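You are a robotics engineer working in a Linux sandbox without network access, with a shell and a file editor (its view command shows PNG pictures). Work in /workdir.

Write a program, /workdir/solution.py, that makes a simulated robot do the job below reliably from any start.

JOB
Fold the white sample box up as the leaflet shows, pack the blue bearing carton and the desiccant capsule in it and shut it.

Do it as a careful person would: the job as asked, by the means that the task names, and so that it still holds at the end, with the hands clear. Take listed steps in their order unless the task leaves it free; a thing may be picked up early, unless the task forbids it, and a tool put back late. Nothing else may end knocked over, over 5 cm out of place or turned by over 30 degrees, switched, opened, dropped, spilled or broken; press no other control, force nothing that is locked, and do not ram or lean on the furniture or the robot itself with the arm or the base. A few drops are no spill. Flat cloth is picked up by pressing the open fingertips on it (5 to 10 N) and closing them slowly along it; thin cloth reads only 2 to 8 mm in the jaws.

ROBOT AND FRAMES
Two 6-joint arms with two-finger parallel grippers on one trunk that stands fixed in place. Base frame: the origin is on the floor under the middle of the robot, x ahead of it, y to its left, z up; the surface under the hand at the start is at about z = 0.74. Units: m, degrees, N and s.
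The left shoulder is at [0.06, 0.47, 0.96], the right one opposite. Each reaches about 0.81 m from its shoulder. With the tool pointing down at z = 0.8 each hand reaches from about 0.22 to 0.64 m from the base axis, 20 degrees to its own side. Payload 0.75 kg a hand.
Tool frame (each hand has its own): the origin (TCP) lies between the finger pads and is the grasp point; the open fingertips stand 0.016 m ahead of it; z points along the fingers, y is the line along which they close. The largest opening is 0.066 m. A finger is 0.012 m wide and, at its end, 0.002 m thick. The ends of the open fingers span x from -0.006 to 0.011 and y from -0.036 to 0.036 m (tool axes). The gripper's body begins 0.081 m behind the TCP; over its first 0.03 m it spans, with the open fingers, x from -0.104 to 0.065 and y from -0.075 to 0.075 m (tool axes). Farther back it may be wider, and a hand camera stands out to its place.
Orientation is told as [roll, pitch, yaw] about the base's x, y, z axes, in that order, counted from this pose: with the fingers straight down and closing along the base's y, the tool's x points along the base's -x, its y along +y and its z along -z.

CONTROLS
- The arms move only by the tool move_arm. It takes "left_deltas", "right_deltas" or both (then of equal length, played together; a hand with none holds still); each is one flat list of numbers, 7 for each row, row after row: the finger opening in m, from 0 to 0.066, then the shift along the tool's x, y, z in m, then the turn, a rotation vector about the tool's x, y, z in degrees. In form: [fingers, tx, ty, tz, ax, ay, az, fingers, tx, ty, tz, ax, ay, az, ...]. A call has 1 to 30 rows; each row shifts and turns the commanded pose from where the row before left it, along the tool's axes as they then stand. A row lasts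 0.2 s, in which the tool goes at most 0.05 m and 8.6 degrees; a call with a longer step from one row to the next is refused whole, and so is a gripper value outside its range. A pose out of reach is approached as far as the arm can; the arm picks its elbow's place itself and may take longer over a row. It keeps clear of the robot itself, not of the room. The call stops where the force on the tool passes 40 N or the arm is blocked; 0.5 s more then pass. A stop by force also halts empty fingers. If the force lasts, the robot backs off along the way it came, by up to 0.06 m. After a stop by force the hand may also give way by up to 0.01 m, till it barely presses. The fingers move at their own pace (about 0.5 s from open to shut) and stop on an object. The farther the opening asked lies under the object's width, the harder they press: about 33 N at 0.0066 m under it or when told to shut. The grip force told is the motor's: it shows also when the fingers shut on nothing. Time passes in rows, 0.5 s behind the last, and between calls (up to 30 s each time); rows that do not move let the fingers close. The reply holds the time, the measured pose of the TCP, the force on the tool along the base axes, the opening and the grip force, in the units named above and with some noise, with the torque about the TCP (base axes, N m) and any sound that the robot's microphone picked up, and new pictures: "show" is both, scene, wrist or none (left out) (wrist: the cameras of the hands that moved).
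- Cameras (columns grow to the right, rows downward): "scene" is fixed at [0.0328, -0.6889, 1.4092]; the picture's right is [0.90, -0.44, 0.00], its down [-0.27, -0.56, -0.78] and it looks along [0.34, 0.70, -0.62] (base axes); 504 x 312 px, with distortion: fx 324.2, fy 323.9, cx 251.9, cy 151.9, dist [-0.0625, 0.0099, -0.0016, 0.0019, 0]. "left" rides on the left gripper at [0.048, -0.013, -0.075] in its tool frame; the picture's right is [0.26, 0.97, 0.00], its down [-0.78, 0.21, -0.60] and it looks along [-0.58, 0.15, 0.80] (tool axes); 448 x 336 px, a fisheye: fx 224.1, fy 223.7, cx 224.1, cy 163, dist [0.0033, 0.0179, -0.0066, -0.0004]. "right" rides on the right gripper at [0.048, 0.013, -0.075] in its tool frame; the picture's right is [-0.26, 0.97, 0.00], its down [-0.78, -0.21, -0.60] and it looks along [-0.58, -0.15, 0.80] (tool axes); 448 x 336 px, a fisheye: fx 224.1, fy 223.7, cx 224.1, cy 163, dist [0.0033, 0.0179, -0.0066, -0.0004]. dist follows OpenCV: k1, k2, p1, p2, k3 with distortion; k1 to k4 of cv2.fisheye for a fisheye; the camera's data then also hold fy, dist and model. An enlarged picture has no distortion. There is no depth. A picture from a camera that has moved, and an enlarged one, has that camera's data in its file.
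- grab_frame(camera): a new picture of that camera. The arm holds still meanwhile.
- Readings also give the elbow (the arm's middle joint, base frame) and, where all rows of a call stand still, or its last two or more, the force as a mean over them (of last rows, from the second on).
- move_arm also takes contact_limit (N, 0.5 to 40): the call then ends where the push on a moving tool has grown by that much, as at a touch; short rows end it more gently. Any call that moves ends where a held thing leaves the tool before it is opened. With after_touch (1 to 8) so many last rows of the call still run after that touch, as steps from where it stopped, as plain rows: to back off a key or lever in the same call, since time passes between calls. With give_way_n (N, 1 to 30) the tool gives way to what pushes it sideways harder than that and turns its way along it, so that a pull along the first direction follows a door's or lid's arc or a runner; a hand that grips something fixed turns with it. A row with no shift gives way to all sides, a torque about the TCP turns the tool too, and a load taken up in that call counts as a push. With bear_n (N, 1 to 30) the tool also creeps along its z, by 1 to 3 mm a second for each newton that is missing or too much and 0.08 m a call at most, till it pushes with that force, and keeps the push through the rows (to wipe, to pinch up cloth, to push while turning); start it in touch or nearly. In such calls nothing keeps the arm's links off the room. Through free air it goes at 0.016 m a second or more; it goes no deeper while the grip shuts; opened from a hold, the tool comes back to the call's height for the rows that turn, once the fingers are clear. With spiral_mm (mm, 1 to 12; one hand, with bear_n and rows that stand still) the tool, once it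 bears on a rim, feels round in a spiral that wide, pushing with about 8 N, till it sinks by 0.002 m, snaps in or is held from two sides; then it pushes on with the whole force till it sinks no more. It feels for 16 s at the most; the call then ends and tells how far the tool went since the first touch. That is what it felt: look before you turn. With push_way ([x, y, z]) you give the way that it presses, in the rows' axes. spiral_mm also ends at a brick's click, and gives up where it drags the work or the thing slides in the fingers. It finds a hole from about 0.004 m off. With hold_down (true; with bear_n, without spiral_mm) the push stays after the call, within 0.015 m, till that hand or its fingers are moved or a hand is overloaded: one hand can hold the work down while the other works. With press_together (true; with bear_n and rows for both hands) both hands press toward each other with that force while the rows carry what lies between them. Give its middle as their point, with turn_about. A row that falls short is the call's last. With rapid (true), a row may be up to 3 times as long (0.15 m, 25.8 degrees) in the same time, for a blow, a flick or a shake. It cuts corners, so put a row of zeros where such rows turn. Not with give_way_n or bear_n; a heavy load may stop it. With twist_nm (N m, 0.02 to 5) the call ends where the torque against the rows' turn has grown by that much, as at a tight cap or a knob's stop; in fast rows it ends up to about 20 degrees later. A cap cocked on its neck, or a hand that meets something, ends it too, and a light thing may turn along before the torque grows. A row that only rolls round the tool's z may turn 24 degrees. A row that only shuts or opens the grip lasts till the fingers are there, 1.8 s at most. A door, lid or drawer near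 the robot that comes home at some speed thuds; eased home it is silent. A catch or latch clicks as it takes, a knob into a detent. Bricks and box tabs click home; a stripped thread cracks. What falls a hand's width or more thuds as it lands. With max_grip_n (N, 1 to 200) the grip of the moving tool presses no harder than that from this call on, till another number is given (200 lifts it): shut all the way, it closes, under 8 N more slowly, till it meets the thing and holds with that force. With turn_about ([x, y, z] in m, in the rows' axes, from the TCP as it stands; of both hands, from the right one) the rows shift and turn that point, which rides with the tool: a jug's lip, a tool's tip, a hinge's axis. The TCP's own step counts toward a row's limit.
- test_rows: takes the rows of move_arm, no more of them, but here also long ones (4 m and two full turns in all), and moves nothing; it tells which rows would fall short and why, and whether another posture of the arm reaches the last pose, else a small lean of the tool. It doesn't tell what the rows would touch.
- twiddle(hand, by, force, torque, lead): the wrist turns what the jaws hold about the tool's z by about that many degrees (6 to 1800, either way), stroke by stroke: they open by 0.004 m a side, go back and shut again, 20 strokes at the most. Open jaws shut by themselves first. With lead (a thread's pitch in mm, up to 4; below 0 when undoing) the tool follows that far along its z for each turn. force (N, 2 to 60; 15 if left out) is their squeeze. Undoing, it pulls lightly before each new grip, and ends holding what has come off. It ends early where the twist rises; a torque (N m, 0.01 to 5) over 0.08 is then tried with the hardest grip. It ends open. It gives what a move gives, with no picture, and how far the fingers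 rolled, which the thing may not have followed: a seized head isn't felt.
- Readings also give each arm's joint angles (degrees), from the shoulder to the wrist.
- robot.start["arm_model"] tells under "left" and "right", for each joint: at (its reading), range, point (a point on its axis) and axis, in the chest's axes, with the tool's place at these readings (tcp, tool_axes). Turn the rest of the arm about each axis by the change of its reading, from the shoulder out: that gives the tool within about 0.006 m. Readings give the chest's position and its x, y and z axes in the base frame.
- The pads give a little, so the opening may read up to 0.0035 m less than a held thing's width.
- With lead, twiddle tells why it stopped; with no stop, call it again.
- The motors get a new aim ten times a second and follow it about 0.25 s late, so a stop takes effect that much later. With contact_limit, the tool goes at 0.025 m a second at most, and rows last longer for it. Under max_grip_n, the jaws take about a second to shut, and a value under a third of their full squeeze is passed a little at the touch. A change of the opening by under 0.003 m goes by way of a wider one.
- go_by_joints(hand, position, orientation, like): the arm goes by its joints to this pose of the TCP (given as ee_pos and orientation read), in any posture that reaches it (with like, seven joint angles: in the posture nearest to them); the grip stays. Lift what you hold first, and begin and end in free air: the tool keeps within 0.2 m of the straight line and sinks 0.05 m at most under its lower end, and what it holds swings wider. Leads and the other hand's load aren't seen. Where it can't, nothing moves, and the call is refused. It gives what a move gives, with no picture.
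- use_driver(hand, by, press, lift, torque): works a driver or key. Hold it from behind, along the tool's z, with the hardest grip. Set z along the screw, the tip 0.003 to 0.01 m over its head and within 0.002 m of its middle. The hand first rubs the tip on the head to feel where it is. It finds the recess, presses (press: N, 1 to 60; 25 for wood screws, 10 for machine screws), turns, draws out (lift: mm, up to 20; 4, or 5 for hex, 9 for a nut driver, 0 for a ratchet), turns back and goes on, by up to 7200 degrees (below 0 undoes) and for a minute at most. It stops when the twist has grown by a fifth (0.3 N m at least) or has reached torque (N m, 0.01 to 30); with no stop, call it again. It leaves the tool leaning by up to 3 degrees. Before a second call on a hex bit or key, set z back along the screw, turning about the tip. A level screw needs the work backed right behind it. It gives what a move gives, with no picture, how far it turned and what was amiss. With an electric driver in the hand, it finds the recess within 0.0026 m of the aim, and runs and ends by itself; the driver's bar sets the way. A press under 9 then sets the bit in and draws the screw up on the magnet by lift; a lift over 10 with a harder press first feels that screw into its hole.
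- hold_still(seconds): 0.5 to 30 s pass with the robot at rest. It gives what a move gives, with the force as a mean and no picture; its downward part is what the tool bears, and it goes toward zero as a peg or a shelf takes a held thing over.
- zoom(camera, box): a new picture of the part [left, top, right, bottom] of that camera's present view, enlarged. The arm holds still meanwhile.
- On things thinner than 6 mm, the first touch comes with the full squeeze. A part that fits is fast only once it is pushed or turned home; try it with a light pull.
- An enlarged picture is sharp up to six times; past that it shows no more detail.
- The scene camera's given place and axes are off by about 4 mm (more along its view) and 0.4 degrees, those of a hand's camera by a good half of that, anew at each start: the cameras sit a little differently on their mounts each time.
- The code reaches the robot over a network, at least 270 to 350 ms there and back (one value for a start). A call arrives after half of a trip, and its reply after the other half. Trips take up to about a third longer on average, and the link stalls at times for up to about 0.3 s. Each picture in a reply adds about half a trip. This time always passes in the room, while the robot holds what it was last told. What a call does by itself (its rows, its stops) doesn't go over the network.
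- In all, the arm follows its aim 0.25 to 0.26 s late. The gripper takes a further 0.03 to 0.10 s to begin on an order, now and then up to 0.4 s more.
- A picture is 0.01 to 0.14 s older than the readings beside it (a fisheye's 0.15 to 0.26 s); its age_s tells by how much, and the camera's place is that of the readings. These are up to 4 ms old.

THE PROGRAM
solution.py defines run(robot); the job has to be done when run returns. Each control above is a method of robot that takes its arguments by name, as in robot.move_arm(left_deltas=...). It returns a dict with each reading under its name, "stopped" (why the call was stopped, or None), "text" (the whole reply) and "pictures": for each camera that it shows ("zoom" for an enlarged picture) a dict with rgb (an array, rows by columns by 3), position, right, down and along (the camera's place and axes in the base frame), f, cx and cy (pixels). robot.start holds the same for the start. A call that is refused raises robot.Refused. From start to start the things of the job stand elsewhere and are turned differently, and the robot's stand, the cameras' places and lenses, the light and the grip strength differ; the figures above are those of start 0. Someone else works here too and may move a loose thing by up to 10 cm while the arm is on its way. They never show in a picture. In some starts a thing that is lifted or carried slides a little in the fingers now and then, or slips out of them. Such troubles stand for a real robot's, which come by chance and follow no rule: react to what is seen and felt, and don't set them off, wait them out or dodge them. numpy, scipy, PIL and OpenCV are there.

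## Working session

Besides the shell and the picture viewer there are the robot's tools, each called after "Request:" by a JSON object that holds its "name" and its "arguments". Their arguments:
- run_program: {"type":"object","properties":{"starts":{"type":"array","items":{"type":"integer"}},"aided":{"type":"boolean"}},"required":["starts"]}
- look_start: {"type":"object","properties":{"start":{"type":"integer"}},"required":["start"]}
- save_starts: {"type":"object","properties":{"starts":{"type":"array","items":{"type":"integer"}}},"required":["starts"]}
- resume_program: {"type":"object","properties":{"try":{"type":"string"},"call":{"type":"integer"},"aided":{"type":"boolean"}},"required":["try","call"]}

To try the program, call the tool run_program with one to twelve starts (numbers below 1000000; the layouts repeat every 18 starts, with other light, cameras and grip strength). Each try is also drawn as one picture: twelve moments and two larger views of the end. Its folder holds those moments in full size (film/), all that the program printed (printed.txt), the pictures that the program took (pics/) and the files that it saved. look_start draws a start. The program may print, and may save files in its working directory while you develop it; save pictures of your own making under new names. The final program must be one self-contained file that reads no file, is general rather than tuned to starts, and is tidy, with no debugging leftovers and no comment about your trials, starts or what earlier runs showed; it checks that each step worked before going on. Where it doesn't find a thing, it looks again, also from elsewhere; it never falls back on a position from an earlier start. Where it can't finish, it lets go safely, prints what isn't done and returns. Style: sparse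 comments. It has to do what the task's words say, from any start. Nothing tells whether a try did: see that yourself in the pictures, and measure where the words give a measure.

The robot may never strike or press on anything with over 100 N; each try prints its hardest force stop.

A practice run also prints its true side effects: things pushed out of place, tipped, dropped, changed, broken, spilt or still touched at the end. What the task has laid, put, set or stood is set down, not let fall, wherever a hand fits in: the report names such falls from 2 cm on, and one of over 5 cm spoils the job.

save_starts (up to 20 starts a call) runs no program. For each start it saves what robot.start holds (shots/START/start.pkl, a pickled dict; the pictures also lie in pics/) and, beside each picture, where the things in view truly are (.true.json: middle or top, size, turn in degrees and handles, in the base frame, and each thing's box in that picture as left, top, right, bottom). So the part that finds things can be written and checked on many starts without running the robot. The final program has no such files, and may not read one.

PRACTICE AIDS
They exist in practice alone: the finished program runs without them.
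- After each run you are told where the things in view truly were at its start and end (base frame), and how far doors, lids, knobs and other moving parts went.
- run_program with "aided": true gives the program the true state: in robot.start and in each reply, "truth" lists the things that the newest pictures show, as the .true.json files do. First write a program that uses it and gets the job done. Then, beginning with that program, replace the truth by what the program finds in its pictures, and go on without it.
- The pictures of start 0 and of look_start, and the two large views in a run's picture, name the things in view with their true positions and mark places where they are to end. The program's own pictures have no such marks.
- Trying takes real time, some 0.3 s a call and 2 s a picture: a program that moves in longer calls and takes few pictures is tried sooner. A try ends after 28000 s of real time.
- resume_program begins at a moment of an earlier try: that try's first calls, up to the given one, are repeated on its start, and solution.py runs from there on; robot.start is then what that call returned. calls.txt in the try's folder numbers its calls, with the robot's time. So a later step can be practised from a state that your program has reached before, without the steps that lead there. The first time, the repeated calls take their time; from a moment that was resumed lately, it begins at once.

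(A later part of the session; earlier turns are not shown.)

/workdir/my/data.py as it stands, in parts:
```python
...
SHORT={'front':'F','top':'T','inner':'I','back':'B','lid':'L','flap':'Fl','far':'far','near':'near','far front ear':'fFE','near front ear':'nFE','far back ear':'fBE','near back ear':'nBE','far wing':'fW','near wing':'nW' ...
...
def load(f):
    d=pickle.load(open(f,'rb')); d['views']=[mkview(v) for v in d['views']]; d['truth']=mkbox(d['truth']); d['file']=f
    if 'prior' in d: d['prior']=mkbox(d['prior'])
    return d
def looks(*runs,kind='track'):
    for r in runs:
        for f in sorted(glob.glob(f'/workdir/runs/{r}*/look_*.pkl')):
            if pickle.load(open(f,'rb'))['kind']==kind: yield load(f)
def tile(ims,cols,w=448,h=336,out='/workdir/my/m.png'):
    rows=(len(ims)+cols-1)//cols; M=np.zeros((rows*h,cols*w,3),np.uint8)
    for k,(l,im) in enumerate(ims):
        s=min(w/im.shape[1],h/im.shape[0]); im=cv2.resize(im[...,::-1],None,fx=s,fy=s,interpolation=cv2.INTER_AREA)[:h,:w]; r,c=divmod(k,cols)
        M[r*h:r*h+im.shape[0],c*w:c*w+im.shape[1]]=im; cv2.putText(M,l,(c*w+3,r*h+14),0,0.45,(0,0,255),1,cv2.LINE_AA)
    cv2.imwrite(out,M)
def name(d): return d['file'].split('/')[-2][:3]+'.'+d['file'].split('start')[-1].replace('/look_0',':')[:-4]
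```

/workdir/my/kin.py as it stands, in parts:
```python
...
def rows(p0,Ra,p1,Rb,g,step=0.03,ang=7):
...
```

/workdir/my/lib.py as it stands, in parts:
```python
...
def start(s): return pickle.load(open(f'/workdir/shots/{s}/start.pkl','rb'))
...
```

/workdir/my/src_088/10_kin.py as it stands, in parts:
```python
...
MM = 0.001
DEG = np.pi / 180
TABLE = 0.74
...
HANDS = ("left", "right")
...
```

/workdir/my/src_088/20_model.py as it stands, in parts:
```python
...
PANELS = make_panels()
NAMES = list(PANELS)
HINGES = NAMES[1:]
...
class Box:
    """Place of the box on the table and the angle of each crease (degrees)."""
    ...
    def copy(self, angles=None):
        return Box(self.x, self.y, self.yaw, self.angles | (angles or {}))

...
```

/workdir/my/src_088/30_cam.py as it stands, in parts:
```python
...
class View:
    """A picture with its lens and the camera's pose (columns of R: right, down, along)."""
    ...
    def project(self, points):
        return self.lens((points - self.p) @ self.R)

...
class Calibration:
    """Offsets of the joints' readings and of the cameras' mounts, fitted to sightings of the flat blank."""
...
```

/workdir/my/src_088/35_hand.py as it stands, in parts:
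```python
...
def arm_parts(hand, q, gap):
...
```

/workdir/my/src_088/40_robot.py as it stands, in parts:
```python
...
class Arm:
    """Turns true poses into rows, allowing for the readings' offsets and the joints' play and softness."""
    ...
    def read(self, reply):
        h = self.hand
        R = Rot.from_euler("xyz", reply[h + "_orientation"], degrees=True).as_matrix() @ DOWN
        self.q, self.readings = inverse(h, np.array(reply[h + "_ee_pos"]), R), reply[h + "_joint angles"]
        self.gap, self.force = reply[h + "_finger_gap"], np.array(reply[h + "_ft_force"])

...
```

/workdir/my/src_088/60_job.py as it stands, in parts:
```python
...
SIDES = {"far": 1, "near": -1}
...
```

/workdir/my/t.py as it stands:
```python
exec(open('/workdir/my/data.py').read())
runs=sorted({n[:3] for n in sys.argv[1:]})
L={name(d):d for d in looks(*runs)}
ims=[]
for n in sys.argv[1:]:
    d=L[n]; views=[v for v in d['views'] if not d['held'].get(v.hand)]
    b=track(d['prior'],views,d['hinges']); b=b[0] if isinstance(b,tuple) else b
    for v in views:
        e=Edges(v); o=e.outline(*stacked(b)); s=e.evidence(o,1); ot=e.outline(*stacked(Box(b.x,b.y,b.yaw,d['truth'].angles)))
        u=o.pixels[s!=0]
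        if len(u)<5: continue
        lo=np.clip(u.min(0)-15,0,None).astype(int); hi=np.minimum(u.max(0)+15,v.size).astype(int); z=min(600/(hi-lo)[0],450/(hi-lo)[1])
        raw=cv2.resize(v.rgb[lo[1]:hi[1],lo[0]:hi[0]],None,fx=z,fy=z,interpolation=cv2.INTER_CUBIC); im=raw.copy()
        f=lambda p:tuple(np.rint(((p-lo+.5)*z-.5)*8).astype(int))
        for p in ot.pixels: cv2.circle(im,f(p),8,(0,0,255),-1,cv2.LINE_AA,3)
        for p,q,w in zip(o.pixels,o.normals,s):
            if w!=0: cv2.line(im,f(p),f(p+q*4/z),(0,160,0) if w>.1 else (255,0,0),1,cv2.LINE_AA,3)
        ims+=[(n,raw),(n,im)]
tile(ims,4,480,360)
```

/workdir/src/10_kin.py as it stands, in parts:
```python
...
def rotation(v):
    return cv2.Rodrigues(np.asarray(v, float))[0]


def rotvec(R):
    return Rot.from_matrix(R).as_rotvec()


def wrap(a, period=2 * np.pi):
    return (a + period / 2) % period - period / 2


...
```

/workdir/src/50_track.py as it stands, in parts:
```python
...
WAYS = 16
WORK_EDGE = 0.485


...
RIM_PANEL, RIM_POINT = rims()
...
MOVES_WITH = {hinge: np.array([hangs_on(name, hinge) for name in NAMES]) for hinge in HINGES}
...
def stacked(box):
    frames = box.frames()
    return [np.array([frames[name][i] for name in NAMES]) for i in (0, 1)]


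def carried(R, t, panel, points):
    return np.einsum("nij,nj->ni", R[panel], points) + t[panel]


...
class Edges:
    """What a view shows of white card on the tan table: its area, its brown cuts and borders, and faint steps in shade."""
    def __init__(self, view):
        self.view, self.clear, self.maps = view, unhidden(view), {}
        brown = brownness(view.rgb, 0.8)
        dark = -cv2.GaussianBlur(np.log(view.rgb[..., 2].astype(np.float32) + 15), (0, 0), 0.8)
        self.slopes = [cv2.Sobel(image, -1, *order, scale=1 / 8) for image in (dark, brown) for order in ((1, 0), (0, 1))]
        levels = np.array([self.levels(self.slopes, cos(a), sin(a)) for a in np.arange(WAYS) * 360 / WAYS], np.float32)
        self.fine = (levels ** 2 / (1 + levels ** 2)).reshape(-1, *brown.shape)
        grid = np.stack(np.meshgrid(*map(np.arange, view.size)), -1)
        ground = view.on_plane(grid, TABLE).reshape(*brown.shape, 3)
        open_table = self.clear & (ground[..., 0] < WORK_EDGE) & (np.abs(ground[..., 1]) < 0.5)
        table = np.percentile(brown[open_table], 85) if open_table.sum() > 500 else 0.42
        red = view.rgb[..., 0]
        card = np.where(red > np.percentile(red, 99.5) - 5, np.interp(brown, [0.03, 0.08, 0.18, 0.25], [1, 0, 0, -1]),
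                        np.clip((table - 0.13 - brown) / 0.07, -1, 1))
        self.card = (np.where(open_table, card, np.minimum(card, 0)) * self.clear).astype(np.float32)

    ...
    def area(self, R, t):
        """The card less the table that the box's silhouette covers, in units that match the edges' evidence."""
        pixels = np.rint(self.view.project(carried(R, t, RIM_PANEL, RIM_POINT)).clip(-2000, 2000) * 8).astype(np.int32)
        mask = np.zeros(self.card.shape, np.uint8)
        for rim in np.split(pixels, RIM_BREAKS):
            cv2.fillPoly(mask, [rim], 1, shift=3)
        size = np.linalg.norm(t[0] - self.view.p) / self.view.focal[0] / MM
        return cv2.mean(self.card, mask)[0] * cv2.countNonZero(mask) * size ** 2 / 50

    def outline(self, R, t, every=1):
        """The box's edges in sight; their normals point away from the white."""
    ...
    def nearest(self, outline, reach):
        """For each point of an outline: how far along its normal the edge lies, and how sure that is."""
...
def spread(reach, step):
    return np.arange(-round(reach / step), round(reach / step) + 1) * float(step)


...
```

```bash
cd /workdir && sed -n '/^def spread/,$p' src/50_track.py
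```

```text
def spread(reach, step):
    return np.arange(-round(reach / step), round(reach / step) + 1) * float(step)


class Sight:
    """Fits the box to pictures taken while it stood still."""

    def __init__(self, views):
        self.edges = [Edges(view) for view in views]
        self.placed = [(view.p, view.R) for view in views]

    def support(self, box, slack=1, every=1):
        """For each panel: the evidence for its edges, and the number of their points in sight."""
        R, t = stacked(box)
        total = np.zeros((2, len(NAMES)))
        for edges in self.edges:
            outline = edges.outline(R, t, every)
            evidence = edges.evidence(outline, slack)
            total += [np.bincount(outline.panel, outline.weight * v, len(NAMES)) for v in (evidence, evidence != 0)]
        return total

    def score(self, box, slack=1, every=1):
        R, t = stacked(box)
        outlines = [edges.outline(R, t, every) for edges in self.edges]
        return sum(e.evidence(outline, slack) @ outline.weight + e.area(R, t) for e, outline in zip(self.edges, outlines))

    def shifts(self, box, reach, step, turn, turn_step, slack, every):
        """Scores the box shifted (mm) and turned (degrees) on the table; gives those places, the best first."""
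        grid = np.stack(np.meshgrid(spread(reach, step), spread(reach, step), 0), -1).reshape(-1, 3) * MM
        places, scores = [], []
        for yaw in box.yaw + spread(turn, turn_step) * DEG:
            R, t = stacked(Box(box.x, box.y, yaw, box.angles))
            score = 0
            for edges in self.edges:
                outline = edges.outline(R, t, every)
                score = score + edges.evidence(outline, slack, edges.view.project(outline.points + grid[:, None])) @ outline.weight
            places.append(grid + (box.x, box.y, yaw))
            scores.append(score)
        return np.concatenate(places)[np.argsort(-np.concatenate(scores))]

    def search(self, box, reach, turn):
        """The best place for the box within that many mm and degrees."""
        found = []
        for place in self.shifts(box, reach, 10, turn, 4, 5, 7)[:200]:
            if len(found) < 4 and all(np.linalg.norm((place - other) * (1, 1, 0.15)) > 0.03 for other in found):
                found.append(place)
        found = [Box(*self.shifts(Box(*place, box.angles), 12, 3, 4.5, 1.5, 2, 4)[0], box.angles) for place in found]
        return max(found, key=lambda b: self.score(b, 2))

    def refine(self, box, prior, doubt):
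        """Pulls the box, and a little the cameras, onto the edges; gives it and each angle's standard error."""
        box, n = box.copy(), 3 + len(HINGES)
        sigma = np.r_[0.03, 0.03, 0.3, [doubt[h] * DEG for h in HINGES], np.tile([1.5 * MM] * 3 + [0.3 * DEG] * 3, len(self.edges))]
        for reach in (4, 3, 2, 2):
            R, t = stacked(box)
            rows = []
            for v, edges in enumerate(self.edges):
                view, outline = edges.view, edges.outline(R, t)
                offset, sure = edges.nearest(outline, reach)
                P = outline.points
                G = np.stack([((view.project(P + e * 1e-5) - outline.pixels) * outline.normals).sum(1) for e in np.eye(3)], 1) / 1e-5
                J = np.zeros((len(P), len(sigma)))
                J[:, :2], J[:, 2] = G[:, :2], np.cross(P - t[0], G)[:, 2]
                for j, hinge in enumerate(HINGES, 1):
                    pivot, axis = R[j] @ PANELS[hinge][1] + t[j], R[j] @ PANELS[hinge][2]
                    J[:, 2 + j] = np.cross(P - pivot, G) @ axis * MOVES_WITH[hinge][outline.panel]
                J[:, n + 6 * v:n + 6 * v + 6] = -np.c_[G, np.cross(P - view.p, G)]
                rows.append((J, offset, sure * outline.weight))
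            J, offset, weight = map(np.concatenate, zip(*rows))
            drift = np.r_[0, 0, 0, [(box.angles[h] - prior.angles[h]) * DEG for h in HINGES],
                          np.ravel([(e.view.p - p, rotvec(e.view.R @ axes.T)) for e, (p, axes) in zip(self.edges, self.placed)])]
            x = np.zeros(len(sigma))
            for _ in range(4):
                w = 0.25 * weight / (1 + ((offset - J @ x) / (reach / 3)) ** 2)
                info = (J.T * w) @ J + np.diag(sigma ** -2)
                x = np.linalg.solve(info, (J.T * w) @ offset - drift / sigma ** 2)
            box = Box(*(x[:3] + (box.x, box.y, box.yaw)), {h: box.angles[h] + a / DEG for h, a in zip(HINGES, x[3:])})
            for edges, change in zip(self.edges, x[n:].reshape(-1, 6)):
                edges.view.p, edges.view.R = edges.view.p + change[:3], rotation(change[3:]) @ edges.view.R
        return box, dict(zip(HINGES, np.sqrt(np.diag(np.linalg.inv(info)))[3:] / DEG))

    def scan(self, box, hinges, prior, doubt):
        """Tries all angles of one crease, or of a few in a row; gives the best box and its lead over any other fit."""
        def worth(b, slack, every):
            return self.score(b, slack, every) - sum(min(abs(b.angles[h] - prior.angles[h]) / doubt[h], 3) * 2 for h in hinges)

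        def apart(a, b):
            return max(np.linalg.norm(carried(*stacked(a), RIM_PANEL, RIM_POINT) - carried(*stacked(b), RIM_PANEL, RIM_POINT), axis=1)[np.isin(NAMES, hinges)[RIM_PANEL]]) > 10 * MM

        trials = ANGLES[hinges]
        trials = [box.copy(dict(zip(hinges, angles))) for angles in trials]
        trials = [b for b in trials if carried(*stacked(b), EDGE_PANEL, EDGE_POINT)[:, 2].min() > TABLE - 8 * MM]
        rivals = []
        for trial in sorted(trials, key=lambda b: -worth(b, 3, 3)):
            if len(rivals) < 2 + len(hinges) and all(apart(trial, other) for other in rivals):
                rivals.append(trial)
        fits = []
        for rival in rivals + [box]:
            fit = self.refine(rival, prior.copy({h: rival.angles[h] for h in hinges}), doubt)[0]
            fits.append((worth(fit, 1, 1), fit))
        top, best = max(fits, key=lambda fit: fit[0])
        return best, min([top - value for value, fit in fits if apart(fit, best)] + [99])


ANGLES = {(side, side + " front ear", side + " back ear"): [(a, b, b) for a in range(0, 120, 5) for b in range(-48, 1, 12)]
          for side in ("far", "near")}
ANGLES |= {(side,): [(a,) for a in range(0, 120, 4)] for side in ("far", "near")}
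ANGLES[("front", "top", "inner")] = [(a, b, b) for a in range(0, 100, 7) for b in range(0, 100, 6)]
ANGLES[("back", "lid")] = [(a, b - a) for a in range(0, 100, 8) for b in range(0, 196, 4) if -8 < b - a < 110]
ANGLES |= {(h,): [(a,) for a in range(-50, 161, 5)] for h in HINGES if h.split()[-1] in ("ear", "wing", "flap")}


LOCKED = {"far": 89.5, "near": 89.5, "far front ear": 90, "near front ear": 90, "front": 89.5, "top": 90, "inner": 90}


def track(prior, views, hinges):
    """The box as the views show it after these creases were worked, and whether that is sure; None if it isn't seen."""
    sight = Sight(views)
    locked = LOCKED if prior.angles["inner"] > 80 and "front" not in hinges else {}
    prior = prior.copy(locked)
    doubt = {h: 25 if h in hinges else 0.5 if h in locked else 6 for h in HINGES}
    for reach, turn in ((30, 16), (120, 40)):
        box, leads = sight.refine(sight.search(prior, reach, turn), prior, doubt)[0], {}
        for chain in ANGLES:
            evidence, count = sight.support(box)[:, np.isin(NAMES, chain)].sum(1)
            amiss = count > 8 and evidence < 0.12 * count and chain[0] not in locked and "ear" not in "".join(chain[1:])
            if chain[0] not in leads and (amiss or set(chain) <= set(hinges)):
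                box, lead = sight.scan(box, chain, prior, doubt)
                leads |= dict.fromkeys(chain, lead)
        box, errors = sight.refine(box, prior.copy({h: box.angles[h] for h in leads}), doubt)
        evidence, count = sight.support(box).sum(1)
        if evidence > 0.22 * count and evidence > 70:
            break
    return box, evidence, count, leads, errors
```

```bash
cd /workdir && python3 - <<'E'
s=open('src/50_track.py').read()
a=s.index('def spread')
s=s[:a]+'''def spread(reach, step):
    return np.arange(-round(reach / step), round(reach / step) + 1) * float(step)


def angle_trials():
    """The angles to try for each crease, and for those that are bent together."""
    trials = {(side, side + " front ear", side + " back ear"): [(a, b, b) for a in range(0, 120, 5) for b in range(0, -a // 2 - 1, -8)]
              for side in ("far", "near")}
    trials |= {(side,): [(a,) for a in range(0, 120, 4)] for side in ("far", "near")}
    trials["front", "top", "inner"] = [(a, b, b) for a in range(0, 100, 7) for b in range(0, 100, 6)]
    trials["back", "lid"] = [(a, b - a) for a in range(0, 100, 8) for b in range(0, 196, 4) if -8 < b - a < 110]
    return trials | {(h,): [(a,) for a in range(-50, 161, 5)] for h in HINGES if h.split()[-1] in ("ear", "wing", "flap")}


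TRIALS = angle_trials()
LOCKED = {"far": 89.5, "near": 89.5, "far front ear": 90, "near front ear": 90, "front": 89.5, "top": 90, "inner": 90}


class Sight:
    """Fits the box to pictures taken while it stood still."""

    def __init__(self, views):
        self.views, self.edges = views, [Edges(copy.copy(view)) for view in views]
        self.heeded = np.ones(len(NAMES))

    def outlines(self, box, every=1):
        R, t = stacked(box)
        found = [(edges, edges.outline(R, t, every)) for edges in self.edges]
        return [(edges, line._replace(weight=line.weight * self.heeded[line.panel])) for edges, line in found]

    def support(self, box, panels=NAMES):
        """The evidence for these panels' edges, and the number of their points in sight."""
        total = np.zeros(2)
        for edges, line in self.outlines(box):
            evidence, weight = edges.evidence(line, 1), line.weight * np.isin(NAMES, panels)[line.panel]
            total += evidence @ weight, (evidence != 0) @ weight
        return total

    def fits(self, box):
        evidence, count = self.support(box)
        return evidence > max(0.2 * count, 60)

    def score(self, box, slack=1, every=1):
        R, t = stacked(box)
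        return sum(edges.evidence(line, slack) @ line.weight + edges.area(R, t) * self.heeded.all()
                   for edges, line in self.outlines(box, every))

    def shifts(self, box, reach, step, turn, turn_step, slack, every):
        """Scores the box shifted (mm) and turned (degrees) on the table; gives those places, the best first."""
        grid = np.stack(np.meshgrid(spread(reach, step), spread(reach, step), 0), -1).reshape(-1, 3) * MM
        yaws = box.yaw + spread(turn, turn_step) * DEG
        scores = [sum(edges.evidence(line, slack, edges.view.project(line.points + grid[:, None])) @ line.weight
                      for edges, line in self.outlines(Box(box.x, box.y, yaw, box.angles), every)) for yaw in yaws]
        return np.concatenate([grid + (box.x, box.y, yaw) for yaw in yaws])[np.argsort(-np.concatenate(scores))]

    def search(self, box, reach, turn):
        """The best place for the box within that many mm and degrees."""
        places = []
        for place in self.shifts(box, reach, 10, turn, 4, 5, 7)[:400]:
            if len(places) < 5 and all(np.linalg.norm((place - other) * (1, 1, 0.1)) > 0.02 for other in places):
                places.append(place)
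        found = [box] + [Box(*place, box.angles) for place in places]
        for search in ((15, 3, 6, 1.5, 2, 4), (3, 1, 1, 0.5, 1, 4)):
            found = [Box(*self.shifts(b, *search)[0], box.angles) for b in found]
        return max(found, key=lambda b: self.score(b) - min(np.hypot(b.x - box.x, b.y - box.y) / 0.002, 15))

    def refine(self, box, prior, doubt):
        """Pulls the box, and a little the cameras, onto the edges; gives it and each angle's standard error."""
        n = 3 + len(HINGES)
        sigma = np.r_[0.03, 0.03, 0.3, [doubt[h] * DEG for h in HINGES], np.tile([1.5 * MM] * 3 + [0.3 * DEG] * 3, len(self.edges))]
        for reach in (4, 3, 2, 2):
            (R, t), rows = stacked(box), []
            for v, (edges, line) in enumerate(self.outlines(box)):
                view, P = edges.view, line.points
                offset, sure = edges.nearest(line, reach)
                G = np.stack([((view.project(P + e * 1e-5) - line.pixels) * line.normals).sum(1) for e in np.eye(3)], 1) / 1e-5
                J = np.zeros((len(P), len(sigma)))
                J[:, :2], J[:, 2] = G[:, :2], np.cross(P - t[0], G)[:, 2]
                for j, hinge in enumerate(HINGES, 1):
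                    pivot, axis = R[j] @ PANELS[hinge][1] + t[j], R[j] @ PANELS[hinge][2]
                    J[:, 2 + j] = np.cross(P - pivot, G) @ axis * MOVES_WITH[hinge][line.panel]
                J[:, n + 6 * v:n + 6 * v + 6] = -np.c_[G, np.cross(P - view.p, G)]
                rows.append((J, offset, sure * line.weight))
            J, offset, weight = map(np.concatenate, zip(*rows))
            drift = np.r_[0, 0, 0, [(box.angles[h] - prior.angles[h]) * DEG for h in HINGES],
                          np.ravel([(e.view.p - v.p, rotvec(e.view.R @ v.R.T)) for e, v in zip(self.edges, self.views)])]
            x = np.zeros(len(sigma))
            for _ in range(4):
                w = 0.25 * weight / (1 + ((offset - J @ x) / (reach / 3)) ** 2)
                info = (J.T * w) @ J + np.diag(sigma ** -2)
                x = np.linalg.solve(info, (J.T * w) @ offset - drift / sigma ** 2)
            box = Box(*(x[:3] + (box.x, box.y, box.yaw)), {h: box.angles[h] + a / DEG for h, a in zip(HINGES, x[3:])})
            for edges, change in zip(self.edges, x[n:].reshape(-1, 6)):
                edges.view.p, edges.view.R = edges.view.p + change[:3], rotation(change[3:]) @ edges.view.R
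        return box, dict(zip(HINGES, np.sqrt(np.diag(np.linalg.inv(info)))[3:] / DEG))

    def scan(self, box, chain, prior, doubt):
        """Tries all angles of some creases; gives the best box and its lead over any fit that differs from it."""
        telling = np.isin(NAMES, chain[:1] if chain[0] in ("far", "near") else chain)[RIM_PANEL]

        def rim(b):
            return carried(*stacked(b), RIM_PANEL, RIM_POINT)

        def apart(a, b):
            return np.linalg.norm(rim(a) - rim(b), axis=1)[telling].max() > 9 * MM

        def worth(b, slack=1, every=1):
            return self.score(b, slack, every) - sum(min(abs(b.angles[h] - prior.angles[h]) / doubt[h], 3) * 2 for h in chain)

        trials = [box.copy(dict(zip(chain, angles))) for angles in TRIALS[chain]]
        rivals = []
        for trial in sorted((b for b in trials if rim(b)[:, 2].min() > TABLE - 8 * MM), key=lambda b: -worth(b, 3, 3)):
            if len(rivals) < 2 + len(chain) and all(apart(trial, other) for other in rivals):
                rivals.append(trial)
        fits = []
        for rival in rivals + [box]:
            fit = self.refine(rival, prior.copy({h: rival.angles[h] for h in chain}), doubt)[0]
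            fits.append((worth(fit), fit))
        top, best = max(fits, key=lambda fit: fit[0])
        return best, min([top - value for value, fit in fits if apart(fit, best)] + [np.inf])


def track(prior, views, hinges):
    """The box as the views show it after these creases were worked (None if they don't), and whether that is sure."""
    sight = Sight(views)
    locked = LOCKED if prior.angles["inner"] > 80 and "front" not in hinges else {}
    prior = prior.copy(locked)
    doubt = {h: 25 if h in hinges else 0.5 if h in locked else 6 for h in HINGES}
    sight.heeded = 1 - 0.9 * np.any([MOVES_WITH[h] for h in hinges] + [np.zeros(len(NAMES))], 0)
    box = sight.refine(sight.search(prior, 110, 28), prior, dict.fromkeys(HINGES, 2))[0]
    sight.heeded = np.ones(len(NAMES))
    leads = {}
    for chain in TRIALS:
        evidence, count = sight.support(box, chain)
        amiss = count > 8 and evidence < 0.12 * count and chain[0] not in locked and "ear" not in "".join(chain[1:])
        if amiss or (set(chain) <= set(hinges) and chain[0] not in leads):
            box, lead = sight.scan(box, chain, prior, doubt)
            leads = dict.fromkeys(chain, lead) | leads
            prior = prior.copy({h: box.angles[h] for h in chain})
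    box, errors = sight.refine(box, prior, doubt)
    if DEBUG is not None: DEBUG.update(leads=leads, errors=errors, support=sight.support(box))
    if not sight.fits(box):
        return None, False
    return box, all(leads[h] > 7 and errors[h] < 4 for h in hinges[:1])


def find_blank(view):
    """Searches the whole table for the flat blank."""
    sight = Sight([view])
    box = sight.search(Box(0.4, -0.05), 280, 180)
    box = sight.refine(box, box, dict.fromkeys(HINGES, 0.1))[0]
    if DEBUG is not None: DEBUG.update(support=sight.support(box))
    return Box(box.x, box.y, wrap(box.yaw)) if sight.fits(box) else None
DEBUG = {}
'''
open('src/50_track.py','w').write(s)
E
cat > my/t5.py <<'E'
exec(open('/workdir/my/data.py').read())
FULLN={'front':'front wall','top':'wall top','inner':'inner wall','back':'back wall','lid':'lid','flap':'lid flap','far':'left side','near':'right side','far front ear':'left front ear','near front ear':'right front ear','far back ear':'left back ear','near back ear':'right back ear','far wing':'left lid wing','near wing':'right lid wing'}
import os
rng=np.random.default_rng(0); W=int(os.environ.get('W',0))
for d in looks(*sys.argv[1:]):
    views=[v for v in d['views'] if not d['held'].get(v.hand) or len(d['views'])!=3]
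    t0=time.time(); t=d['truth']; p=d['prior']; hs=list(d['hinges'])
    if len(hs)==1 and hs[0] in SIDES and t.angles[hs[0]+' front ear']<1: hs+=[hs[0]+' front ear',hs[0]+' back ear']
    if W: p=p.copy({h:(0 if t.angles[h]>40 else 80) for h in hs[:1]}); p.x+=rng.uniform(-1,1)*W*MM; p.y+=rng.uniform(-1,1)*W*MM
    b,sure=track(p,views,hs); leads=DEBUG['leads']; sd=DEBUG['errors']; ev,cnt=DEBUG['support']
    if b is None: print(name(d),'NONE',ev,cnt); continue
    if os.environ.get('Q') and sure and max(abs(b.x-t.x),abs(b.y-t.y))<2.5*MM and abs(b.yaw-t.yaw)<DEG and all(abs(b.angles[n]-t.angles[n])<(3.5 if n in SIDES else 25 if n in('top','inner') else 6.5) for n in HINGES): continue
    print(name(d),'' if sure else 'UNSURE',f"{(b.x-t.x)/MM:.1f} {(b.y-t.y)/MM:.1f} {(b.yaw-t.yaw)/DEG:.1f} q{ev/cnt:.2f}/{cnt:.0f}",' '.join(f"{SHORT[n]}:{b.angles[n]-t.angles[n]:.0f}({sd[n]:.0f})"+('' if 'white sample box '+FULLN[n] in d['fresh'] else '?') for n in HINGES if abs(b.angles[n]-t.angles[n])>3.5 or n in d['hinges']),'| leads',' '.join(f'{SHORT[c]}:{v:.0f}' for c,v in leads.items() if v<25),f't{time.time()-t0:.1f}')
E
export OMP_NUM_THREADS=1; (Q=1 W=25 python3 my/t5.py 078 079 082 088 > my/o1.txt &  Q=1 W=90 python3 my/t5.py 078 088 >my/o2.txt; wait; cat my/o1.txt; echo; cat my/o2.txt)
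```

```text
078.11:03  -1.2 0.4 0.0 q0.60/432 far:-1(1) fFE:7(25) | leads  t1.2
082.11:01 UNSURE -1.0 0.7 -0.1 q0.38/455 F:-1(3) T:-3(15) I:3(14) | leads F:6 T:6 I:6 t1.4
088.11:00 UNSURE -0.6 0.1 -0.5 q0.34/490 F:-1(1) T:-2(20) I:1(25) fFE:5(6) nFE:6(6) | leads nFE:6 fFE:3 F:2 T:2 I:2 t1.7
088.11:03 NONE 46.54368093136743 433.8723921081669
088.11:04 UNSURE -0.6 0.2 -0.4 q0.36/513 B:1(2) L:-0(3) fBE:-68(4) | leads nBE:8 fBE:4 B:2 L:2 t2.1
088.11:17  0.2 13.8 -0.2 q0.29/500 B:-13(1) L:12(2) Fl:6(2) | leads Fl:3 t2.8

078.11:03  -1.2 0.4 0.1 q0.60/432 far:-1(1) fFE:7(25) | leads  t1.2
088.11:00 NONE 60.336384773859095 585.6206341379961
088.11:03 NONE 73.38304270817689 486.78501811947905
088.11:04  -0.2 -5.3 -0.5 q0.30/499 B:-10(3) L:15(5) Fl:-4(3) fBE:-88(6) fW:17(5)? nBE:-94(2) | leads nBE:0 fBE:6 t2.1
```

```bash
cd /workdir && cat > my/t7.py <<'E'
exec(open('/workdir/my/data.py').read())
import json
for s in range(18):
    st=pickle.load(open(f'/workdir/shots/{s}/start.pkl','rb')); v=View(st['pictures']['scene'])
    arms=[Arm(h,Calibration(),st) for h in HANDS]; v.arms=[p for a in arms for p in arm_parts(a.hand,a.q,a.gap)]
    T=json.load(open(glob.glob(f'/workdir/shots/{s}/pics/*scene.true.json')[0])); T=T if isinstance(T,list) else T.get('things',T.get('truth'))
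    t=[x for x in T if x['name']=='white sample box'][0]
    t0=time.time(); b=find_blank(v); ev,c=DEBUG['support']
    print(s,None if b is None else (round((b.x-t['centre'][0])/MM),round((b.y-t['centre'][1])/MM),round(wrap(b.yaw/DEG-t['yaw']+180,360),1)),f'{ev/c:.2f}/{c:.0f} t{time.time()-t0:.1f}',end='; ')
E
OMP_NUM_THREADS=1 python3 my/t7.py
```

```text
0 (-1, -2, np.float64(0.0)) 0.58/177 t1.3; 1 (2, -3, np.float64(-0.9)) 0.53/309 t1.4; 2 (-5, 4, np.float64(0.5)) 0.58/325 t1.3; 3 (0, 8, np.float64(0.6)) 0.57/281 t1.4; 4 (8, 1, np.float64(-0.2)) 0.54/256 t1.3; 5 (1, -5, np.float64(0.3)) 0.55/228 t1.5; 6 (1, 4, np.float64(0.8)) 0.58/239 t1.4; 7 None 0.20/218 t1.6; 8 (-5, -3, np.float64(0.3)) 0.58/320 t1.6; 9 (-1, -1, np.float64(0.3)) 0.55/274 t1.4; 10 (-7, -2, np.float64(0.6)) 0.50/264 t1.4; 11 (1, 3, np.float64(0.3)) 0.55/217 t1.5; 12 (6, -2, np.float64(-0.1)) 0.55/133 t1.4; 13 None 0.20/275 t1.5; 14 (-7, -7, np.float64(-0.3)) 0.53/273 t1.6; 15 (2, -7, np.float64(0.4)) 0.57/136 t1.4; 16 (-5, 0, np.float64(-0.3)) 0.51/208 t1.6; 17 None 0.18/238 t1.4; 
```

```bash
cd /workdir && cat > my/t8.py <<'E'
exec(open('/workdir/my/data.py').read())
import json
ims=[]
for s in (7,13,17):
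    st=pickle.load(open(f'/workdir/shots/{s}/start.pkl','rb')); v=View(st['pictures']['scene'])
    arms=[Arm(h,Calibration(),st) for h in HANDS]; v.arms=[p for a in arms for p in arm_parts(a.hand,a.q,a.gap)]
    T=json.load(open(glob.glob(f'/workdir/shots/{s}/pics/*scene.true.json')[0])); T=T if isinstance(T,list) else T.get('things',T.get('truth'))
    t=[x for x in T if x['name']=='white sample box'][0]
    S=Sight([v]); P=S.shifts(Box(.4,-.05),280,10,180,4,5,7); tb=Box(*t['centre'][:2],(t['yaw']-180)*DEG)
    d=np.hypot(P[:,0]-tb.x,P[:,1]-tb.y)+abs(wrap(P[:,2]-tb.yaw))*.1
    print(s,np.flatnonzero(d<.02)[:3],P[:3],tb.x,tb.y,tb.yaw)
    im=v.rgb.copy()
    for b,c in ((tb,(0,0,255)),(Box(*P[0]),(255,0,0))):
        for p in S.outlines(b)[0][1].pixels: cv2.circle(im,tuple(np.rint(p).astype(int)),0,c)
    ims.append((str(s),im))
tile(ims,3,630,390)
E
OMP_NUM_THREADS=1 python3 my/t8.py
```

```text
7 [0 1 2] [[ 0.33 -0.12 -0.21]
 [ 0.34 -0.12 -0.21]
 [ 0.33 -0.12 -0.14]] 0.332 -0.121 -0.19198621771937624
13 [0 1 2] [[ 0.44 -0.17 -0.56]
 [ 0.44 -0.17 -0.63]
 [ 0.44 -0.18 -0.63]] 0.436 -0.171 -0.5934119456780721
17 [0 1 2] [[0.39 0.01 0.28]
 [0.4  0.01 0.28]
 [0.4  0.   0.28]] 0.396 0.01 -6.021385919380437
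```

View /workdir/my/m.png

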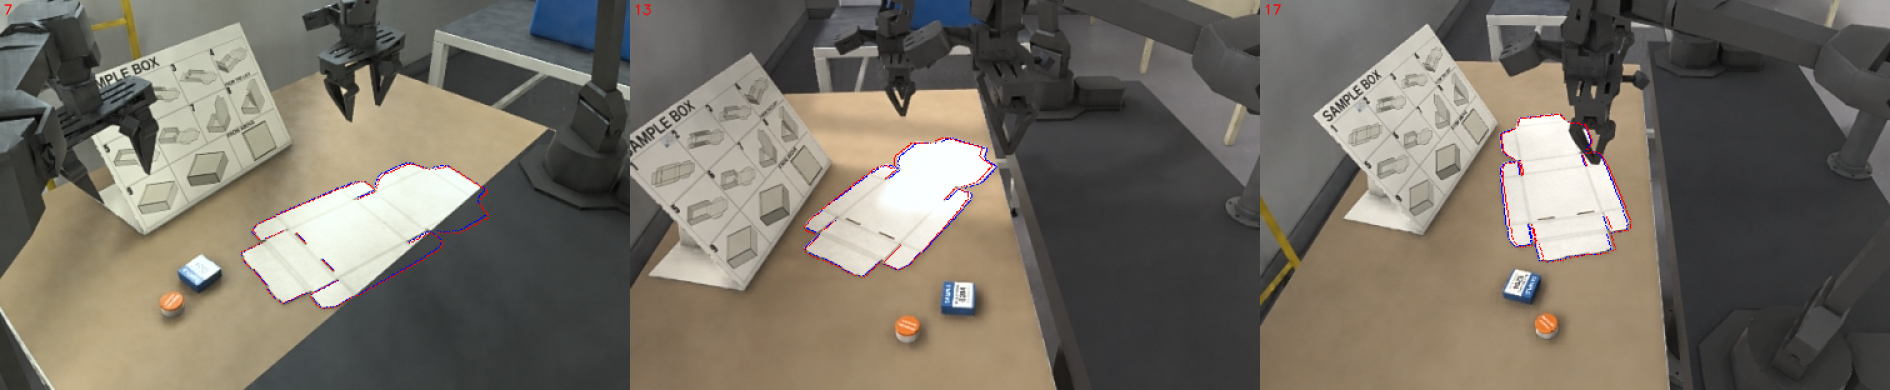

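```bash
cd /workdir && cat >> my/t8.py <<'E'
b=Box(*P[0])
for search in ((15, 3, 6, 1.5, 2, 4), (3, 1, 1, 0.5, 1, 4)):
    b=Box(*S.shifts(b,*search)[0]); print(b.x,b.y,b.yaw,S.score(b),S.support(b),S.edges[0].area(*stacked(b)))
b=S.search(Box(.4,-.05),280,180); print(b.x,b.y,b.yaw,S.score(b),S.support(b))
tile([('',np.repeat((S.edges[0].card*127+127).astype(np.uint8)[...,None],3,2))],1,630,390)
E
OMP_NUM_THREADS=1 python3 my/t8.py | tail -3
```

```text
0.396 0.009999999999999995 0.2792526803190927 1062.479319853813 [125.09 220.59] 937.3940851519296
0.397 0.006999999999999995 0.27052603405912107 1083.2493573183217 [125.87 218.28] 957.3811343588911
0.42600000000000005 -0.123 -2.8710666195306724 1126.227135163854 [ 48.89 240.13]
```

View /workdir/my/m.png

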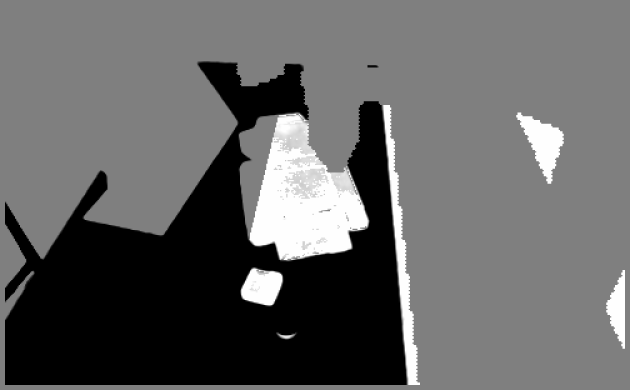

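```bash
cd /workdir && python3 - <<'E'
s=open('src/50_track.py').read()
s=s.replace("WORK_EDGE = 0.485\n","WORK_SPAN = (0.205, 0.485)\n")
s=s.replace("(ground[..., 0] < WORK_EDGE) &","(ground[..., 0] > WORK_SPAN[0]) & (ground[..., 0] < WORK_SPAN[1]) &")
s=s.replace("        self.card = (np.where(open_table, card, np.minimum(card, 0)) * self.clear).astype(np.float32)",
"        pixel_mm = np.linalg.norm(view.p - (0.35, -0.07, TABLE)) / view.focal[0] / MM\n        self.card = (np.where(open_table, card, np.minimum(card, 0)) * self.clear * pixel_mm ** 2 / 50).astype(np.float32)")
s=s.replace("        size = np.linalg.norm(t[0] - self.view.p) / self.view.focal[0] / MM\n","").replace(" * size ** 2 / 50","")
s=s.replace('''"""The best place for the box within that many mm and degrees."""''','''"""The likely places for the box within that many mm and degrees, the best first."""''')
s=s.replace('''        return max(found, key=lambda b: self.score(b) - min(np.hypot(b.x - box.x, b.y - box.y) / 0.002, 15))
''','''        scores = np.array([self.score(b) - min(np.hypot(b.x - box.x, b.y - box.y) / 0.002, 15) for b in found])
        likely = []
        for k in np.argsort(-scores):
            if scores[k] >= scores.max() - 40 and all(np.hypot(found[k].x - b.x, found[k].y - b.y) > 0.005 for b in likely):
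                likely.append(found[k])
        return likely[:3]
''')
s=s.replace("box = sight.search(Box(0.4, -0.05), 280, 180)","box = sight.search(Box(0.4, -0.05), 280, 180)[0]")
a=s.index('def track'); b=s.index('def find_blank')
s=s[:a].rstrip()+'''

    def settle(self, box, prior, hinges, doubt):
        """Finds the angles of the worked creases and of any other that does not fit; also tells if the first is sure."""
        box, leads = self.refine(box, prior, dict.fromkeys(HINGES, 2))[0], {}
        for chain in TRIALS:
            evidence, count = self.support(box, chain)
            amiss = count > 8 and evidence < 0.12 * count and doubt[chain[0]] > 1 and "ear" not in "".join(chain[1:])
            if amiss or (set(chain) <= set(hinges) and chain[0] not in leads):
                box, lead = self.scan(box, chain, prior, doubt)
                leads = dict.fromkeys(chain, lead) | leads
                prior = prior.copy({h: box.angles[h] for h in chain})
        box, errors = self.refine(box, prior, doubt)
        box.debug = dict(leads=leads, errors=errors, support=self.support(box))
        return self.score(box), box, self.fits(box), all(leads[h] > 7 and errors[h] < 4 for h in hinges[:1])


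def track(prior, views, hinges):
    """The box as the views show it after these creases were worked (None if they don't), and whether that is sure."""
    sight = Sight(views)
    locked = LOCKED if prior.angles["inner"] > 80 and "front" not in hinges else {}
    prior = prior.copy(locked)
    doubt = {h: 25 if h in hinges else 0.5 if h in locked else 6 for h in HINGES}
    sight.heeded = 1 - 0.9 * np.any([MOVES_WITH[h] for h in hinges] + [np.zeros(len(NAMES))], 0)
    places = sight.search(prior, 110, 28)
    sight.heeded = np.ones(len(NAMES))
    _, box, fits, sure = max((sight.settle(place, prior, hinges, doubt) for place in places), key=lambda found: found[0])
    DEBUG.update(box.debug, n=len(places))
    return (box, sure) if fits else (None, False)


'''+s[b:]
open('src/50_track.py','w').write(s)
E
export OMP_NUM_THREADS=1; (Q=1 W=25 python3 my/t5.py 078 079 082 088 > my/o1.txt &  Q=1 W=90 python3 my/t5.py 078 088 >my/o2.txt; python3 my/t7.py | sed 's/np.float64//g'; wait; echo; cat my/o1.txt; echo; cat my/o2.txt)
```

```text
0 (-1, -2, (0.0)) 0.58/177 t1.3; 1 (2, -3, (-0.9)) 0.53/309 t1.4; 2 (-5, 4, (0.5)) 0.58/325 t1.4; 3 (0, 8, (0.6)) 0.57/281 t1.4; 4 (8, 1, (-0.2)) 0.54/256 t1.4; 5 (1, -5, (0.3)) 0.55/228 t1.4; 6 (1, 4, (0.8)) 0.58/239 t1.3; 7 (2, -5, (0.4)) 0.55/195 t1.5; 8 (-5, -3, (0.3)) 0.58/320 t1.5; 9 (-1, -1, (0.3)) 0.55/274 t1.5; 10 (-7, -2, (0.6)) 0.50/264 t1.8; 11 (1, 3, (0.3)) 0.55/217 t1.7; 12 (6, -2, (-0.1)) 0.55/133 t1.5; 13 (-1, 4, (0.3)) 0.59/263 t1.5; 14 (-7, -7, (-0.3)) 0.53/273 t1.6; 15 (2, -8, (0.3)) 0.57/136 t1.6; 16 (-5, 0, (-0.3)) 0.51/208 t1.6; 17 (2, 0, (0.7)) 0.58/218 t1.6; 
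079.11:00 UNSURE -0.2 0.7 -0.1 q0.35/567 F:1(4) T:15(17) I:-18(17) | leads F:15 T:15 I:15 t1.6
082.11:01 UNSURE -1.0 0.7 -0.1 q0.38/455 F:-1(3) T:-3(15) I:3(14) | leads F:4 T:4 I:4 t2.5
088.11:03 NONE 61.88145584749484 430.9852153335768
088.11:04  -0.5 0.1 -0.4 q0.37/509 B:1(2) L:-1(3) fBE:-72(4) nBE:4(3) | leads fBE:5 B:8 L:8 t2.3
088.11:17  0.2 13.7 -0.2 q0.29/500 B:-13(1) L:12(2) Fl:6(2) | leads Fl:2 t3.0

088.11:00 NONE 48.08944189303257 594.6832758300262
088.11:03 NONE 72.31045335691655 485.9295019516686
088.11:04  -0.1 -2.3 -0.5 q0.33/493 B:-5(4) L:8(5) fBE:-88(6) fW:9(4)? nBE:-94(2) | leads nBE:2 fBE:6 t2.4
```

```bash
cd /workdir && python3 - <<'E'
s=open('src/50_track.py').read()
s=s.replace("        box, leads = self.refine(box, prior, dict.fromkeys(HINGES, 2))[0], {}\n","        leads = {}\n")
s=s.replace("    places = sight.search(prior, 110, 28)\n","    places = [sight.refine(place, prior, dict.fromkeys(HINGES, 2))[0] for place in sight.search(prior, 110, 28)]\n")
open('src/50_track.py','w').write(s)
E
export OMP_NUM_THREADS=1; (Q=1 W=5 python3 my/t5.py 078 079 082 088 > my/o1.txt &  Q=1 W=60 python3 my/t5.py 078 088 >my/o2.txt;  wait; echo; cat my/o1.txt; echo; cat my/o2.txt)
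cat > my/t9.py <<'E'
exec(open('/workdir/my/data.py').read())
ims=[]
for d in list(looks('077','088',kind='locate'))[:8]: ims.append((name(d)+d['name'],d['views'][0].rgb))
for d in list(looks('077','088',kind='spot'))[:8:2]: ims.append((name(d),d['views'][0].rgb))
tile(ims,4)
E
python3 my/t9.py
```

```text
088.11:00 UNSURE -0.6 0.1 -0.5 q0.33/492 F:-1(1) T:-5(20) I:-5(24) fFE:5(6) nFE:6(6) | leads nFE:7 fFE:2 F:1 T:1 I:1 t3.3
088.11:03 NONE 59.27459876059114 432.7705823050188
088.11:04  -0.1 -2.4 -0.5 q0.32/493 B:-5(4) L:8(5) fBE:-88(6) fW:10(4)? nBE:-94(2) | leads nBE:4 fW:21 fBE:6 t2.9

088.11:00 NONE 89.63891259605771 575.518109380135
088.11:03  -0.7 0.7 -0.3 q0.34/462 B:1(3) L:-1(3) fBE:53(5) nBE:-88(1) | leads fBE:4 t2.3
```

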